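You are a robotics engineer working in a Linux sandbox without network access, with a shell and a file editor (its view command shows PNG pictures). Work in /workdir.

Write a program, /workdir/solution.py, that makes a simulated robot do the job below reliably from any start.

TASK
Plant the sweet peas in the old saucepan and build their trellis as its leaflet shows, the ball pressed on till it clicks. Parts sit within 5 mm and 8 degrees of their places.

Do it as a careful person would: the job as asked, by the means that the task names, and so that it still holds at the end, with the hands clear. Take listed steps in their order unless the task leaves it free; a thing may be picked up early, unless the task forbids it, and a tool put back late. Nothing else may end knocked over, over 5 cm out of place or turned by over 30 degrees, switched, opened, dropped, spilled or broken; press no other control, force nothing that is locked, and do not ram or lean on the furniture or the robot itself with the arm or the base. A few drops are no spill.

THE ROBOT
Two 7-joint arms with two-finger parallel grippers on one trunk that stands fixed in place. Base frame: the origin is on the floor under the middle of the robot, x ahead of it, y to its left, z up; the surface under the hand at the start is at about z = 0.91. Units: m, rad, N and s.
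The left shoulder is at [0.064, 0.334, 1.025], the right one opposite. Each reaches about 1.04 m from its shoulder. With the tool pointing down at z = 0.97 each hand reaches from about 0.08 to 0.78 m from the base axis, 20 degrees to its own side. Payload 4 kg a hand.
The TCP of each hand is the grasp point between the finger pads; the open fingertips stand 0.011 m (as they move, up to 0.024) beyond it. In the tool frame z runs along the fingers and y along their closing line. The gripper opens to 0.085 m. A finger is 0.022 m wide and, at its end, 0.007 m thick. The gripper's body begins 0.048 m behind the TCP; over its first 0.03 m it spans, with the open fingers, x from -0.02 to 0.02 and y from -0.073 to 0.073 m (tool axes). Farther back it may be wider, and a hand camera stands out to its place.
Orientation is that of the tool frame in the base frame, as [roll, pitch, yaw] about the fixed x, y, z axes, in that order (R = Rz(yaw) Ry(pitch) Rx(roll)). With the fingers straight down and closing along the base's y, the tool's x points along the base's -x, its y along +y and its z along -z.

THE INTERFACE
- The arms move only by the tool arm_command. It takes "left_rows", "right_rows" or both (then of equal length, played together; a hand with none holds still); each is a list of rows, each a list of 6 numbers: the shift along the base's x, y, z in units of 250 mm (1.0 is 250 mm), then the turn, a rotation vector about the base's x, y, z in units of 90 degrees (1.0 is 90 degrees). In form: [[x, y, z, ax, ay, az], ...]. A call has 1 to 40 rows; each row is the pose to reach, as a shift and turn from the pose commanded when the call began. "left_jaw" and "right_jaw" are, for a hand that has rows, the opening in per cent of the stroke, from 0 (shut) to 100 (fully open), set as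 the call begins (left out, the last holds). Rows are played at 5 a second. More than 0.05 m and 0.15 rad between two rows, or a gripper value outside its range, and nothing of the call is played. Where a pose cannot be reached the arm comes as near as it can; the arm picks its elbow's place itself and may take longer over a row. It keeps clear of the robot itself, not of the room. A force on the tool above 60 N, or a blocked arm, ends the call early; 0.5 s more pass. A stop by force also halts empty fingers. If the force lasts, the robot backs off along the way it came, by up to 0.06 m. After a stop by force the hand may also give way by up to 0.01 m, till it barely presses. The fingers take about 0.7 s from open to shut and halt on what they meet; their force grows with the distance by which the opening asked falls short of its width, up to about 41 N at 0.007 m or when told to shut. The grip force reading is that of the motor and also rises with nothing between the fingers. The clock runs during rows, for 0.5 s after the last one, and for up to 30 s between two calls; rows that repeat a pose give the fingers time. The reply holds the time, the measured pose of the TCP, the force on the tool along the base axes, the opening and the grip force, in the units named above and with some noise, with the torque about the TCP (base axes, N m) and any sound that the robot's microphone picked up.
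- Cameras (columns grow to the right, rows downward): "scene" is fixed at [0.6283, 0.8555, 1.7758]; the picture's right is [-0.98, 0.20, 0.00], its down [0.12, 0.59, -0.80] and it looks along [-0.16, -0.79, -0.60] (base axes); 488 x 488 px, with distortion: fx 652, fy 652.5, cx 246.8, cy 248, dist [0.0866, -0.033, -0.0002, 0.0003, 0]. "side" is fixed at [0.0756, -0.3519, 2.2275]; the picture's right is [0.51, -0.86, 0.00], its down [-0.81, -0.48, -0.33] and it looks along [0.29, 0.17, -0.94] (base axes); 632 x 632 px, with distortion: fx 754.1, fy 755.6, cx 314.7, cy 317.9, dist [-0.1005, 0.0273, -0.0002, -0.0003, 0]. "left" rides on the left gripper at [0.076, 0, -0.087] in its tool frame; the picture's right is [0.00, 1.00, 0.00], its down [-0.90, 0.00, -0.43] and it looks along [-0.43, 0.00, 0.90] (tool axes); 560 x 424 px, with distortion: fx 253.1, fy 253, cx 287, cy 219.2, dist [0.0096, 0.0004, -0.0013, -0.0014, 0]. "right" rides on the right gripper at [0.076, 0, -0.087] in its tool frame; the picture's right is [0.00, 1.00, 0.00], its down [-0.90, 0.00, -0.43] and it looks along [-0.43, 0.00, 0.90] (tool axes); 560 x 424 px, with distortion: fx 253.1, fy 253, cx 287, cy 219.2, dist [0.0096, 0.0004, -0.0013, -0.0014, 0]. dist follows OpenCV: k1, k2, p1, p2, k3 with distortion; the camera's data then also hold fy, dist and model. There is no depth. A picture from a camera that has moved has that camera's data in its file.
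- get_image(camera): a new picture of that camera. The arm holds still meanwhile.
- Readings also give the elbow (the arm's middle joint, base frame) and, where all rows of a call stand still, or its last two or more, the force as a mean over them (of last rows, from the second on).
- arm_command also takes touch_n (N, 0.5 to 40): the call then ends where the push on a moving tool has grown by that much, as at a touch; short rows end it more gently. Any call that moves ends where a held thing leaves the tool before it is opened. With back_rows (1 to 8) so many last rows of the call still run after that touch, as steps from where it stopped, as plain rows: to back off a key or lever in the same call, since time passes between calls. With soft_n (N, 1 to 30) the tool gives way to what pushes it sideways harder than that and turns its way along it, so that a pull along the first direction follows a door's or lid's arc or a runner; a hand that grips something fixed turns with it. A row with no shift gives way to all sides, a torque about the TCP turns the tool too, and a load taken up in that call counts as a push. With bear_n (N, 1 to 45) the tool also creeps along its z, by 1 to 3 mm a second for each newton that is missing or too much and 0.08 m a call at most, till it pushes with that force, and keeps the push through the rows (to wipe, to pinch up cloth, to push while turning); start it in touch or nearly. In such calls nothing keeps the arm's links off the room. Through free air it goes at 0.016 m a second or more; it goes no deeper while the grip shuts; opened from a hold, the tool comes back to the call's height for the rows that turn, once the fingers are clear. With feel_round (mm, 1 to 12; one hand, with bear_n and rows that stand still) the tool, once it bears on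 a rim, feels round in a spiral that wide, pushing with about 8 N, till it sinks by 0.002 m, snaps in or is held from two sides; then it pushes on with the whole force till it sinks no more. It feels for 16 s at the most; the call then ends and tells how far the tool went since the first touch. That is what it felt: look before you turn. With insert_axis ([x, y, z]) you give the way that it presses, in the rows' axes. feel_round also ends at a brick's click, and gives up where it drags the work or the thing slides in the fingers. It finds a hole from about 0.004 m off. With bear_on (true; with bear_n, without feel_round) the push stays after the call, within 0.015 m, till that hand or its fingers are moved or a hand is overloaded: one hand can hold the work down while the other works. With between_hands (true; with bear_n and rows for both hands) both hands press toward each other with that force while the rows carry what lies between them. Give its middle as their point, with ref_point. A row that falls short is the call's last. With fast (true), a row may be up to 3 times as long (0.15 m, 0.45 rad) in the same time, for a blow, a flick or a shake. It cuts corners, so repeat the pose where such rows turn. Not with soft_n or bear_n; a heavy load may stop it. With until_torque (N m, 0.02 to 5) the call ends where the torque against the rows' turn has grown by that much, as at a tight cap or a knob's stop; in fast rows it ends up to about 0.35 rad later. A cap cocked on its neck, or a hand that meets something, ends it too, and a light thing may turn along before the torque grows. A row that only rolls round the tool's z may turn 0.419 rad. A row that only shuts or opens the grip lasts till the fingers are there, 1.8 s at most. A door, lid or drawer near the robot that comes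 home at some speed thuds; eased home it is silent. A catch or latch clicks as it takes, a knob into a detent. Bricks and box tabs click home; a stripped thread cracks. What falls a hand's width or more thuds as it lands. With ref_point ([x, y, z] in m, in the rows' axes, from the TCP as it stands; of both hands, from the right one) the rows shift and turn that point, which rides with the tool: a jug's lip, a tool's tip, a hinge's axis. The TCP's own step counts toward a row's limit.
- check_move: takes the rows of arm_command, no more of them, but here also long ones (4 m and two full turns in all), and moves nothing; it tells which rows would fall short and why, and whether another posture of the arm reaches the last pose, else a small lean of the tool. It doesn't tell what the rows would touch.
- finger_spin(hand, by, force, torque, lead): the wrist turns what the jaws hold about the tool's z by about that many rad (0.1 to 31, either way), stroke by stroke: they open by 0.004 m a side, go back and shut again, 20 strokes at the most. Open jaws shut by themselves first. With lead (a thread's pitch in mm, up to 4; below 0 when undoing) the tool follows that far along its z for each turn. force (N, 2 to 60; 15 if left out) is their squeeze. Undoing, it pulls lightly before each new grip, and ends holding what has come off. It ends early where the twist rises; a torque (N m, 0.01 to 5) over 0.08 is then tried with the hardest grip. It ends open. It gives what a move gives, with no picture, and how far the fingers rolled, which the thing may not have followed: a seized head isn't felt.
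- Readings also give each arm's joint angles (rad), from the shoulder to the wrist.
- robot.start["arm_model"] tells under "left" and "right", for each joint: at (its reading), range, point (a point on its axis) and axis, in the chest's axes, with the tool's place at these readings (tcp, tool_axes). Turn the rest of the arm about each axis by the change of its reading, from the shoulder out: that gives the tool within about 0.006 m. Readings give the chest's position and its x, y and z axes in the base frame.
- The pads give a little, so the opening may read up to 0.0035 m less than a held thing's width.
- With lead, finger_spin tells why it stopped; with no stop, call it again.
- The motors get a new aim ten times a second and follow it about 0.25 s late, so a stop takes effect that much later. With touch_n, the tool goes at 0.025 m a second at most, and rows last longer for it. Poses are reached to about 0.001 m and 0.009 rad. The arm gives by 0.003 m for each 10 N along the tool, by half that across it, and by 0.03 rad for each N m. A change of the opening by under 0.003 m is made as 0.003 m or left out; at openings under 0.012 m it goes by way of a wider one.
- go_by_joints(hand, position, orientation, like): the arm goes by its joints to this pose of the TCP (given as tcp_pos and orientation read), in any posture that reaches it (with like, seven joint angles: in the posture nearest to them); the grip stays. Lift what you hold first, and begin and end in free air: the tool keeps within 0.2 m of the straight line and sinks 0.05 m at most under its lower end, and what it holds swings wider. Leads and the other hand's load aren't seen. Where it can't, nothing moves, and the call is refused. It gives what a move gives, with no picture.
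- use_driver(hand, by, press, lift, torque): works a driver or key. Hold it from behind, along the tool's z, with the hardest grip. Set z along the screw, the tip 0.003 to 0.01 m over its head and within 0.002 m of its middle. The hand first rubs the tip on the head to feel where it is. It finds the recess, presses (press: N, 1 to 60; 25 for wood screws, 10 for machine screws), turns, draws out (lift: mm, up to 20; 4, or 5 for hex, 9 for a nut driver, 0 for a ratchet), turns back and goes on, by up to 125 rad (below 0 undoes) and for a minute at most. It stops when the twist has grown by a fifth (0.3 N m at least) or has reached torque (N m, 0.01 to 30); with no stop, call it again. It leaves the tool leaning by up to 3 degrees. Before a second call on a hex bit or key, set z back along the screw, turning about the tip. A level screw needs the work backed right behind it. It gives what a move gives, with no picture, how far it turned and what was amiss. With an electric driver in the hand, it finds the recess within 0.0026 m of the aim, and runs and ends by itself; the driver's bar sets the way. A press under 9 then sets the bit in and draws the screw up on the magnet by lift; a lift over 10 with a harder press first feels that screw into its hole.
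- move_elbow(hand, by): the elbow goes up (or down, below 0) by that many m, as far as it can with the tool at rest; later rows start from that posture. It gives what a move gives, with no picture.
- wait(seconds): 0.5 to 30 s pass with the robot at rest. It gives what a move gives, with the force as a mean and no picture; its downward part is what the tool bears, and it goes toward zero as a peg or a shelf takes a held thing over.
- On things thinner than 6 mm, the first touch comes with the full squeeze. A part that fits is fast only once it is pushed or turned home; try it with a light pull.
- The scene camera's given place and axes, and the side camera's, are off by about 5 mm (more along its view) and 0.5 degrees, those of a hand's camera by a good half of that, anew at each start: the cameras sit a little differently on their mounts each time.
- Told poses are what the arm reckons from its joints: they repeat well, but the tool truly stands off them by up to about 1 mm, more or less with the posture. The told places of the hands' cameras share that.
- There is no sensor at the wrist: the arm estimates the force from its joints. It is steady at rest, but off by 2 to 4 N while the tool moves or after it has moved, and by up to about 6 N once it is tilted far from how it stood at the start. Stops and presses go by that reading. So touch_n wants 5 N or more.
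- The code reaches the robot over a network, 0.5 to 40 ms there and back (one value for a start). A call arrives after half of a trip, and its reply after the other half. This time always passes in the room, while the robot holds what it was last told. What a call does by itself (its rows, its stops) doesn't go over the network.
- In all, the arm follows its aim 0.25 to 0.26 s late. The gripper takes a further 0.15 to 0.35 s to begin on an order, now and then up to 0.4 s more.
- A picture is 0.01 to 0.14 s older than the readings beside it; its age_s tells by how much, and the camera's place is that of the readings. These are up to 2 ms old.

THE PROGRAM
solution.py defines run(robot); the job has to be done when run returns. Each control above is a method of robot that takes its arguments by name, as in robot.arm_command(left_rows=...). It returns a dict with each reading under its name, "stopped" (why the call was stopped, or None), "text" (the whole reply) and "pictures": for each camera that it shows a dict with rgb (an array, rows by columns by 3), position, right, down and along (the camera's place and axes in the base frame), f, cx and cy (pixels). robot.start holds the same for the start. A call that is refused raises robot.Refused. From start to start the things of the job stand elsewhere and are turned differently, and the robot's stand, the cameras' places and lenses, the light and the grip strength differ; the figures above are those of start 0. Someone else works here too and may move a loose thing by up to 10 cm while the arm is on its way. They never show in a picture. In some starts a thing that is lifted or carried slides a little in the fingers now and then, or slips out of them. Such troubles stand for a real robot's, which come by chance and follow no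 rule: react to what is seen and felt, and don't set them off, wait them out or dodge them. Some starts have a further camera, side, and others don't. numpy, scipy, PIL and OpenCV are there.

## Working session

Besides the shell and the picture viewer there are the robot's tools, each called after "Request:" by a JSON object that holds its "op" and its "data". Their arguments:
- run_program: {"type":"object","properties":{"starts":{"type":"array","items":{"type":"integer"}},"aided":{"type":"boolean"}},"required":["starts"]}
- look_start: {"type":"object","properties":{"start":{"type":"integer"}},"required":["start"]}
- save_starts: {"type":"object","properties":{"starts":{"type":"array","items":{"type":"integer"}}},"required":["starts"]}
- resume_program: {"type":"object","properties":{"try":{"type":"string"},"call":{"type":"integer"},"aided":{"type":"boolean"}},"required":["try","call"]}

Start 0 reads:
t: 0.0
left_tcp_pos: [0.3757, 0.0201, 1.2222]
left_orientation: [3.141, 0.0, -3.141]
left_wrist_force: [0.0, 0.0, 0.0]
left_ft_torque: [0.0, 0.0, 0.0]
left_width: 0.0851
left_grip_force: 0.1
left_joint angles: [0.789, 0.361, 0.031, 0.84, -0.01, 1.941, 2.377]
left_elbow: [0.1691, 0.228, 1.4179]
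right_tcp_pos: [0.3552, -0.2931, 1.1884]
right_orientation: [3.14, 0.0, -3.141]
right_wrist_force: [0.0, 0.0, 0.0]
right_ft_torque: [0.0, 0.0, 0.0]
right_width: 0.0851
right_grip_force: 0.0
right_joint angles: [0.995, -0.075, 0.805, 1.454, 0.052, 1.738, 2.958]
right_elbow: [0.0509, -0.3569, 1.445]
chest position: [-0.0, 0.0, 1.0247]
chest axes: [[1.0, -0.0002, 0.0], [0.0002, 1.0, 0.0], [0.0, 0.0, 1.0]]
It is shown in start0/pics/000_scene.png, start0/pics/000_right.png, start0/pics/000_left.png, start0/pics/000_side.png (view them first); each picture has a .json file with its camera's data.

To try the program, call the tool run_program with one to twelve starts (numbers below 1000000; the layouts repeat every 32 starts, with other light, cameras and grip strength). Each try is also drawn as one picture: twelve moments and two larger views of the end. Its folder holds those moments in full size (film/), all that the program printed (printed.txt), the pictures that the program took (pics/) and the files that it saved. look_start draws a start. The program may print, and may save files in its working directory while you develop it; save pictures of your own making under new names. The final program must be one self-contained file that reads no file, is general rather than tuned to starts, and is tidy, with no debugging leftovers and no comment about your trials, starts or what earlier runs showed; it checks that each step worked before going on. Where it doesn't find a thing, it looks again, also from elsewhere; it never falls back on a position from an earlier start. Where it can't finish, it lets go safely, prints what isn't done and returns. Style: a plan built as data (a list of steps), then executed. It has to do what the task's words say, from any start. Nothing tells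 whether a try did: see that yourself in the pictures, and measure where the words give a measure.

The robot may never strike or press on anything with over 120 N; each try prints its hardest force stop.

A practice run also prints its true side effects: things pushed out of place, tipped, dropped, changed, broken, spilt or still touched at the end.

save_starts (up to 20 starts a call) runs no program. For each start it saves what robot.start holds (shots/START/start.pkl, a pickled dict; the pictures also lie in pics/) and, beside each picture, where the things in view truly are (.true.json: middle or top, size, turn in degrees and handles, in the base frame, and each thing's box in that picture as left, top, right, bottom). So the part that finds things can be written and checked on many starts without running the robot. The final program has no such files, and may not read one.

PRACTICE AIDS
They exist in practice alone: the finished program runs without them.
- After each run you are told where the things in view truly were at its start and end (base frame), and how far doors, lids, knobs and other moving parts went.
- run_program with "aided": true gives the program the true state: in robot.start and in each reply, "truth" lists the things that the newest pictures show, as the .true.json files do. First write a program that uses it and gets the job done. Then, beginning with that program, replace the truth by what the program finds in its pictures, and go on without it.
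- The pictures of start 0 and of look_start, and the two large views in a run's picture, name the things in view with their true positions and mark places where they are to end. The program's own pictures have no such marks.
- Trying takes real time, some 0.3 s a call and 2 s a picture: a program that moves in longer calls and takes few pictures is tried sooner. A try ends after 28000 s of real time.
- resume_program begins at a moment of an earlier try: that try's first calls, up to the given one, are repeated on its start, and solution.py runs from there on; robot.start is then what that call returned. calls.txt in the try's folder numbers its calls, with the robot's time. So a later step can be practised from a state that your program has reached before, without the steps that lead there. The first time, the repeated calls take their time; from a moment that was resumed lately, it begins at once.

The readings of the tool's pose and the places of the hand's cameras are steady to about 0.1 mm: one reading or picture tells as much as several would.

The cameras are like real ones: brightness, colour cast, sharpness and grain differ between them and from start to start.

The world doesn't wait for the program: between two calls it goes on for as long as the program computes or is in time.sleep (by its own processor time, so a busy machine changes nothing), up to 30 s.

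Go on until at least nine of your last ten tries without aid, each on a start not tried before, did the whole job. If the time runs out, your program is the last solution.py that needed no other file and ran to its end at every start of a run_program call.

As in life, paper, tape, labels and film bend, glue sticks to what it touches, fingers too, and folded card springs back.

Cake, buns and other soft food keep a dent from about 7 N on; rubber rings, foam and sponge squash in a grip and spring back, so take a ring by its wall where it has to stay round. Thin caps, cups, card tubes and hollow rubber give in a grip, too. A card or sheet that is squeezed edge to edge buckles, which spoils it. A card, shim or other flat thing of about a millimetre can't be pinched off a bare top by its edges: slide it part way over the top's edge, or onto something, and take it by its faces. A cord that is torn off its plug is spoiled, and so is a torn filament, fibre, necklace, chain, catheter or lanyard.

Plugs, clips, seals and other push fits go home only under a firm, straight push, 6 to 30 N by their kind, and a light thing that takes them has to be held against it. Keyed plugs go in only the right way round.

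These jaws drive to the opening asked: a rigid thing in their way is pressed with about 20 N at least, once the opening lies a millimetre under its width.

```bash
cd /workdir; ls -laR . | head -50; cat start0/pics/*.json
```

```text
.:
total 16
drwxr-xr-x  4 agent agent 4096 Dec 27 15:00 .
drwxr-xr-x 22 root  root  4096 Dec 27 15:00 ..
drwxr-xr-x  2 agent agent 4096 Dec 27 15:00 pics
drwxr-xr-x  3 agent agent 4096 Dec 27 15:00 start0

./pics:
total 8
drwxr-xr-x 2 agent agent 4096 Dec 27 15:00 .
drwxr-xr-x 4 agent agent 4096 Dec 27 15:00 ..

./start0:
total 12
drwxr-xr-x 3 agent agent 4096 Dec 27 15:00 .
drwxr-xr-x 4 agent agent 4096 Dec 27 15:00 ..
drwxr-xr-x 2 agent agent 4096 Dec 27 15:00 pics

./start0/pics:
total 1716
drwxr-xr-x 2 agent agent   4096 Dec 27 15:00 .
drwxr-xr-x 3 agent agent   4096 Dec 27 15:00 ..
-rw-r--r-- 1 agent agent    276 Jan  1  1970 000_left.json
-rw-r--r-- 1 agent agent 380701 Jan  1  1970 000_left.png
-rw-r--r-- 1 agent agent    274 Jan  1  1970 000_right.json
-rw-r--r-- 1 agent agent 348340 Jan  1  1970 000_right.png
-rw-r--r-- 1 agent agent    276 Jan  1  1970 000_scene.json
-rw-r--r-- 1 agent agent 357517 Jan  1  1970 000_scene.png
-rw-r--r-- 1 agent agent    278 Jan  1  1970 000_side.json
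-rw-r--r-- 1 agent agent 636761 Jan  1  1970 000_side.png
{"position": [0.2994, 0.0207, 1.3091], "right": [0.0016, 1.0, -0.0018], "down": [0.9022, -0.0006, 0.4314], "along": [0.4314, -0.0023, -0.9022], "f": 253.1, "cx": 287.0, "cy": 219.2, "fy": 253.0, "dist": [0.0096, 0.0004, -0.0013, -0.0014, 0], "model": "radial", "age_s": 0.042}{"position": [0.2787, -0.2931, 1.2748], "right": [0.0011, 1.0, 0.0003], "down": [0.902, -0.0011, 0.4317], "along": [0.4317, -0.0002, -0.902], "f": 253.1, "cx": 287.0, "cy": 219.2, "fy": 253.0, "dist": [0.0096, 0.0004, -0.0013, -0.0014, 0], "model": "radial", "age_s": 0.043}{"position": [0.6283, 0.8555, 1.7758], "right": [-0.9803, 0.1977, 0.0], "down": [0.1182, 0.5861, -0.8016], "along": [-0.1585, -0.7858, -0.5979], "f": 652.0, "cx": 246.8, "cy": 248.0, "fy": 652.5, "dist": [0.0866, -0.033, -0.0002, 0.0003, 0], "model": "radial", "age_s": 0.018}{"position": [0.0756, -0.3519, 2.2275], "right": [0.5085, -0.8611, 0.0], "down": [-0.8116, -0.4793, -0.334], "along": [0.2876, 0.1698, -0.9426], "f": 754.1, "cx": 314.7, "cy": 317.9, "fy": 755.6, "dist": [-0.1005, 0.0273, -0.0002, -0.0003, 0], "model": "radial", "age_s": 0.035}
```

View /workdir/start0/pics/000_scene.png

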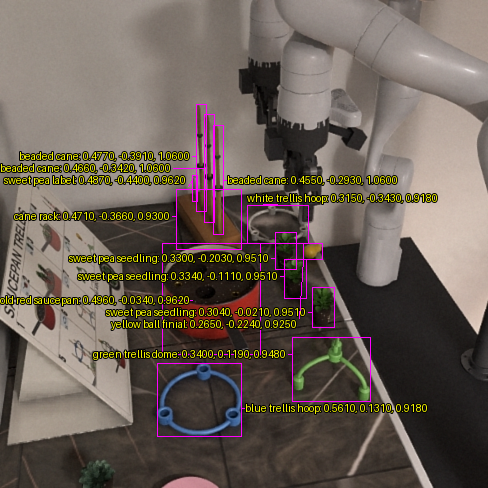

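View /workdir/start0/pics/000_side.png

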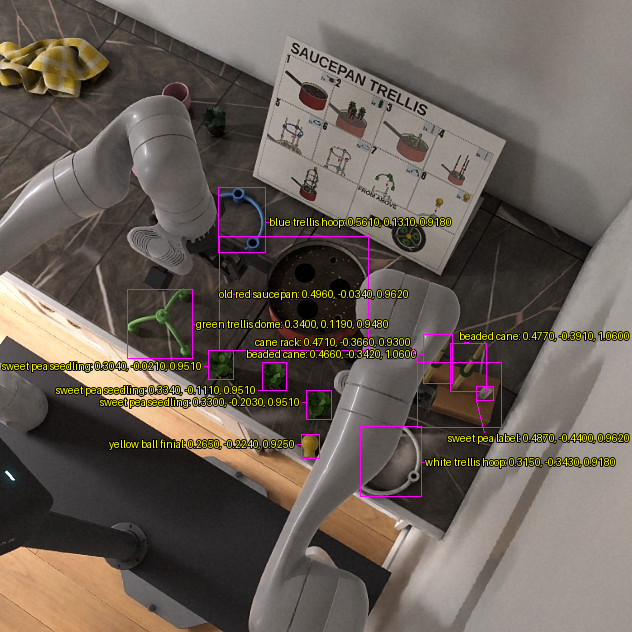

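View /workdir/start0/pics/000_left.png

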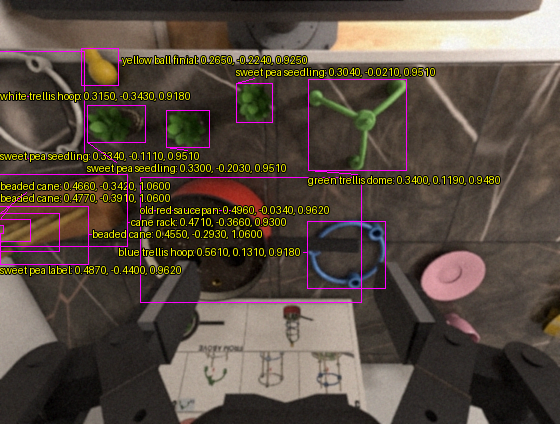

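View /workdir/start0/pics/000_right.png

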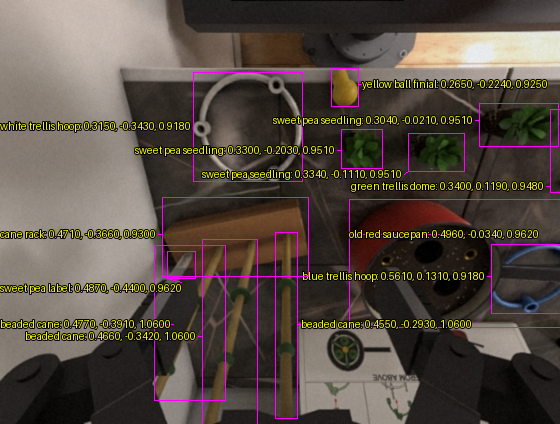

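Request:
{"op": "save_starts", "data": {"starts": [0,1,2,3,4,5,6,7,8,9,10,11,12,13,14,15]}}

```text
shots/0: start.pkl, pics/000_scene.true.json, pics/000_right.true.json, pics/000_left.true.json, pics/000_side.true.json
shots/1: start.pkl, pics/000_scene.true.json, pics/000_right.true.json, pics/000_left.true.json, pics/000_side.true.json
shots/2: start.pkl, pics/000_scene.true.json, pics/000_right.true.json, pics/000_left.true.json, pics/000_side.true.json
shots/3: start.pkl, pics/000_scene.true.json, pics/000_right.true.json, pics/000_left.true.json, pics/000_side.true.json
shots/4: start.pkl, pics/000_scene.true.json, pics/000_right.true.json, pics/000_left.true.json, pics/000_side.true.json
shots/5: start.pkl, pics/000_scene.true.json, pics/000_right.true.json, pics/000_left.true.json, pics/000_side.true.json
shots/6: start.pkl, pics/000_scene.true.json, pics/000_right.true.json, pics/000_left.true.json, pics/000_side.true.json
shots/7: start.pkl, pics/000_scene.true.json, pics/000_right.true.json, pics/000_left.true.json, pics/000_side.true.json
shots/8: start.pkl, pics/000_scene.true.json, pics/000_right.true.json, pics/000_left.true.json, pics/000_side.true.json
shots/9: start.pkl, pics/000_scene.true.json, pics/000_right.true.json, pics/000_left.true.json, pics/000_side.true.json
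shots/10: start.pkl, pics/000_scene.true.json, pics/000_right.true.json, pics/000_left.true.json, pics/000_side.true.json
shots/11: start.pkl, pics/000_scene.true.json, pics/000_right.true.json, pics/000_left.true.json, pics/000_side.true.json
shots/12: start.pkl, pics/000_scene.true.json, pics/000_right.true.json, pics/000_left.true.json, pics/000_side.true.json
shots/13: start.pkl, pics/000_scene.true.json, pics/000_right.true.json, pics/000_left.true.json, pics/000_side.true.json
shots/14: start.pkl, pics/000_scene.true.json, pics/000_right.true.json, pics/000_left.true.json, pics/000_side.true.json
shots/15: start.pkl, pics/000_scene.true.json, pics/000_right.true.json, pics/000_left.true.json, pics/000_side.true.json
```

```bash
cd /workdir; nproc; free -g; python3 -c "import cv2, scipy, numpy, PIL, sys; print(sys.version, cv2.__version__, scipy.__version__, numpy.__version__)"; pip list 2>/dev/null | head -50
```

```text
2
               total        used        free      shared  buff/cache   available
Mem:               3           0           3           0           0           3
Swap:              0           0           0
3.13.15 (main, Aug  5 2026, 12:25:43) [GCC 15.3.0] 4.12.0 1.16.1 2.3.5
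```

```bash
cd /workdir; ls shots/0 shots/0/pics; cat shots/0/pics/000_side.true.json; echo; python3 -c "
import pickle
d=pickle.load(open('shots/0/start.pkl','rb'))
for k,v in d.items():
    if k=='pictures':
        for c,p in v.items(): print(c,{a:(b if a!='rgb' else b.shape) for a,b in p.items()})
    else: print(repr(k),v)
"
```

```text
shots/0:
pics
start.pkl

shots/0/pics:
000_left.json
000_left.png
000_left.true.json
000_right.json
000_right.png
000_right.true.json
000_scene.json
000_scene.png
000_scene.true.json
000_side.json
000_side.png
000_side.true.json
{"time_s": 0.0, "things": [{"name": "old red saucepan", "centre": [0.496, -0.034, 0.962], "size": [0.314, 0.183, 0.105], "yaw": -85.0, "tilt": 0, "foot_top_z": [0.91, 1.015], "box": [219, 236, 368, 350]}, {"name": "white trellis hoop", "centre": [0.315, -0.343, 0.918], "size": [0.137, 0.141, 0.016], "yaw": 177.0, "tilt": 0, "foot_top_z": [0.91, 0.926], "box": [360, 426, 421, 496]}, {"name": "sweet pea seedling", "centre": [0.304, -0.021, 0.951], "size": [0.039, 0.039, 0.082], "yaw": -93.0, "tilt": 0, "foot_top_z": [0.91, 0.992], "box": [208, 350, 233, 379]}, {"name": "blue trellis hoop", "centre": [0.561, 0.131, 0.918], "size": [0.137, 0.144, 0.016], "yaw": -73.0, "tilt": 0, "foot_top_z": [0.91, 0.926], "box": [218, 187, 265, 252]}, {"name": "sweet pea seedling", "centre": [0.334, -0.111, 0.951], "size": [0.039, 0.039, 0.082], "yaw": -55.0, "tilt": 0, "foot_top_z": [0.91, 0.992], "box": [262, 362, 286, 390]}, {"name": "beaded cane", "centre": [0.477, -0.391, 1.06], "size": [0.022, 0.022, 0.29], "yaw": -77.0, "tilt": 0, "foot_top_z": [0.915, 1.205], "box": [450, 343, 486, 391]}, {"name": "sweet pea label", "centre": [0.487, -0.44, 0.962], "size": [0.016, 0.005, 0.095], "yaw": -78.0, "tilt": 0, "foot_top_z":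 [0.915, 1.01], "box": [476, 386, 493, 400]}, {"name": "sweet pea seedling", "centre": [0.33, -0.203, 0.951], "size": [0.039, 0.039, 0.082], "yaw": -175.0, "tilt": 0, "foot_top_z": [0.91, 0.992], "box": [306, 390, 331, 419]}, {"name": "beaded cane", "centre": [0.466, -0.342, 1.06], "size": [0.022, 0.022, 0.29], "yaw": -77.0, "tilt": 0, "foot_top_z": [0.915, 1.205], "box": [423, 334, 452, 383]}, {"name": "beaded cane", "centre": [0.455, -0.293, 1.06], "size": [0.022, 0.022, 0.29], "yaw": -77.0, "tilt": 0, "foot_top_z": [0.915, 1.205]}, {"name": "green trellis dome", "centre": [0.34, 0.119, 0.948], "size": [0.129, 0.114, 0.076], "yaw": -83.0, "tilt": 0, "foot_top_z": [0.91, 0.986], "box": [127, 289, 192, 358]}, {"name": "yellow ball finial", "centre": [0.265, -0.224, 0.925], "size": [0.03, 0.03, 0.039], "yaw": -154.0, "tilt": 90, "foot_top_z": [0.91, 0.94], "box": [301, 434, 319, 458]}, {"name": "cane rack", "centre": [0.471, -0.366, 0.93], "size": [0.2, 0.08, 0.04], "yaw": -78.0, "tilt": 0, "foot_top_z": [0.91, 0.95], "box": [417, 362, 501, 427]}]}
'stopped' None
'text' t: 0.0
left_tcp_pos: [0.3757, 0.0201, 1.2222]
left_orientation: [3.141, 0.0, -3.141]
left_wrist_force: [0.0, 0.0, 0.0]
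left_ft_torque: [0.0, 0.0, 0.0]
left_width: 0.0851
left_grip_force: 0.1
left_joint angles: [0.789, 0.361, 0.031, 0.84, -0.01, 1.941, 2.377]
left_elbow: [0.1691, 0.228, 1.4179]
right_tcp_pos: [0.3552, -0.2931, 1.1884]
right_orientation: [3.14, 0.0, -3.141]
right_wrist_force: [0.0, 0.0, 0.0]
right_ft_torque: [0.0, 0.0, 0.0]
right_width: 0.0851
right_grip_force: 0.0
right_joint angles: [0.995, -0.075, 0.805, 1.454, 0.052, 1.738, 2.958]
right_elbow: [0.0509, -0.3569, 1.445]
chest position: [-0.0, 0.0, 1.0247]
chest axes: [[1.0, -0.0002, 0.0], [0.0002, 1.0, 0.0], [0.0, 0.0, 1.0]]
't' 0.0
'left_tcp_pos' [0.3757, 0.0201, 1.2222]
'left_orientation' [3.141, 0.0, -3.141]
'left_wrist_force' [0.0, 0.0, 0.0]
'left_ft_torque' [0.0, 0.0, 0.0]
'left_width' 0.0851
'left_grip_force' 0.1
'left_joint angles' [0.789, 0.361, 0.031, 0.84, -0.01, 1.941, 2.377]
'left_elbow' [0.1691, 0.228, 1.4179]
'right_tcp_pos' [0.3552, -0.2931, 1.1884]
'right_orientation' [3.14, 0.0, -3.141]
'right_wrist_force' [0.0, 0.0, 0.0]
'right_ft_torque' [0.0, 0.0, 0.0]
'right_width' 0.0851
'right_grip_force' 0.0
'right_joint angles' [0.995, -0.075, 0.805, 1.454, 0.052, 1.738, 2.958]
'right_elbow' [0.0509, -0.3569, 1.445]
'chest position' [-0.0, 0.0, 1.0247]
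'chest axes' [[1.0, -0.0002, 0.0], [0.0002, 1.0, 0.0], [0.0, 0.0, 1.0]]
scene {'position': array([0.6283, 0.8555, 1.7758]), 'right': array([-0.9803,  0.1977,  0.    ]), 'down': array([ 0.1182,  0.5861, -0.8016]), 'along': array([-0.1585, -0.7858, -0.5979]), 'f': 652.0, 'cx': 246.8, 'cy': 248.0, 'fy': 652.5, 'dist': array([ 0.0866, -0.033 , -0.0002,  0.0003,  0.    ]), 'model': 'radial', 'age_s': 0.018, 'rgb': (488, 488, 3)}
right {'position': array([ 0.2787, -0.2931,  1.2748]), 'right': array([1.1e-03, 1.0e+00, 3.0e-04]), 'down': array([ 0.902 , -0.0011,  0.4317]), 'along': array([ 4.317e-01, -2.000e-04, -9.020e-01]), 'f': 253.1, 'cx': 287.0, 'cy': 219.2, 'fy': 253.0, 'dist': array([ 0.0096,  0.0004, -0.0013, -0.0014,  0.    ]), 'model': 'radial', 'age_s': 0.043, 'rgb': (424, 560, 3)}
left {'position': array([0.2994, 0.0207, 1.3091]), 'right': array([ 0.0016,  1.    , -0.0018]), 'down': array([ 9.022e-01, -6.000e-04,  4.314e-01]), 'along': array([ 0.4314, -0.0023, -0.9022]), 'f': 253.1, 'cx': 287.0, 'cy': 219.2, 'fy': 253.0, 'dist': array([ 0.0096,  0.0004, -0.0013, -0.0014,  0.    ]), 'model': 'radial', 'age_s': 0.042, 'rgb': (424, 560, 3)}
side {'position': array([ 0.0756, -0.3519,  2.2275]), 'right': array([ 0.5085, -0.8611,  0.    ]), 'down': array([-0.8116, -0.4793, -0.334 ]), 'along': array([ 0.2876,  0.1698, -0.9426]), 'f': 754.1, 'cx': 314.7, 'cy': 317.9, 'fy': 755.6, 'dist': array([-0.1005,  0.0273, -0.0002, -0.0003,  0.    ]), 'model': 'radial', 'age_s': 0.035, 'rgb': (632, 632, 3)}
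'arm_model' {'left': {'at': [0.78959, 0.36163, 0.03072, 0.83985, -0.01134, 1.94028, 2.37679], 'range': [[-3.05433, 3.05433], [-2.19911, 2.19911], [-3.05433, 3.05433], [0.03491, 2.53073], [-3.05433, 3.05433], [-2.04204, 2.04204], [-3.05433, 3.05433]], 'point': [[0.06, 0.33, -0.1284], [0.0638, 0.3338, 0.0], [0.1208, 0.2854, 0.1968], [0.1688, 0.228, 0.3935], [0.3046, 0.0887, 0.4687], [0.3757, 0.0202, 0.5069], [0.3756, 0.0201, 0.3395]], 'axis': [[0.0, 0.0, -1.0], [0.7101, 0.7041, 0.0], [0.2491, -0.2512, 0.9353], [0.6895, 0.7242, 0.0109], [0.6727, -0.6458, 0.3611], [0.6925, 0.7215, 0.0003], [0.0002, 0.0003, -1.0]], 'slides': [False, False, False, False, False, False, False], 'tcp': [0.3757, 0.0201, 0.1974], 'tool_axes': [[-1.0, 0.0002, -0.0002], [0.0002, 1.0, 0.0003], [0.0002, 0.0003, -1.0]]}, 'right': {'at': [0.99501, -0.07522, 0.80407, 1.45403, 0.05306, 1.73852, 2.95851], 'range': [[-3.05433, 3.05433], [-2.19911, 2.19911], [-3.05433, 3.05433], [0.03491, 2.53073], [-3.05433, 3.05433], [-2.04204, 2.04204], [-3.05433, 3.05433]], 'point': [[0.06, -0.33, -0.1284], [0.0645, -0.3329, 0.0], [0.0613, -0.3496, 0.2098], [0.0514, -0.3566, 0.4199], [0.2523, -0.313, 0.4553], [0.3549, -0.2938, 0.4731], [0.355, -0.2933, 0.3056]], 'axis': [[0.0, 0.0, 1.0], [-0.8388, 0.5444, 0.0], [0.0409, 0.063, -0.9972], [-0.191, 0.9801, 0.0541], [-0.9693, -0.1796, -0.168], [-0.1825, 0.9832, 0.0018], [-0.0007, -0.0019, 1.0]], 'slides': [False, False, False, False, False, False, False], 'tcp': [0.3551, -0.293, 0.1636], 'tool_axes': [[-1.0, -0.0005, -0.0007], [-0.0005, 1.0, 0.0019], [0.0007, 0.0019, -1.0]]}}
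```

```bash
cd /workdir; mkdir -p tmp; python3 -c "
import cv2, numpy as np, pickle
for cam in ['scene','side']:
  for b in range(2):
    ims=[]
    for s in range(b*8,b*8+8):
        d=pickle.load(open(f'shots/{s}/start.pkl','rb'))
        im=d['pictures'][cam]['rgb'][:,:,::-1] if cam in d['pictures'] else np.zeros((10,10,3),np.uint8)
        print(s,cam,im.shape)
        im=cv2.resize(im,(500,500)); cv2.putText(im,str(s),(5,20),0,0.7,(0,255,255),2)
        ims.append(im)
    cv2.imwrite(f'tmp/{cam}_{b}.png',np.vstack([np.hstack(ims[:4]),np.hstack(ims[4:])]))
"
```

```text
0 scene (488, 488, 3)
1 scene (488, 488, 3)
2 scene (488, 488, 3)
3 scene (488, 488, 3)
4 scene (488, 488, 3)
5 scene (488, 488, 3)
6 scene (488, 488, 3)
7 scene (488, 488, 3)
8 scene (488, 488, 3)
9 scene (488, 488, 3)
10 scene (488, 488, 3)
11 scene (488, 488, 3)
12 scene (488, 488, 3)
13 scene (488, 488, 3)
14 scene (488, 488, 3)
15 scene (488, 488, 3)
0 side (632, 632, 3)
1 side (632, 632, 3)
2 side (632, 632, 3)
3 side (632, 632, 3)
4 side (632, 632, 3)
5 side (632, 632, 3)
6 side (632, 632, 3)
7 side (632, 632, 3)
8 side (632, 632, 3)
9 side (632, 632, 3)
10 side (632, 632, 3)
11 side (632, 632, 3)
12 side (632, 632, 3)
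13 side (632, 632, 3)
14 side (632, 632, 3)
15 side (632, 632, 3)
```

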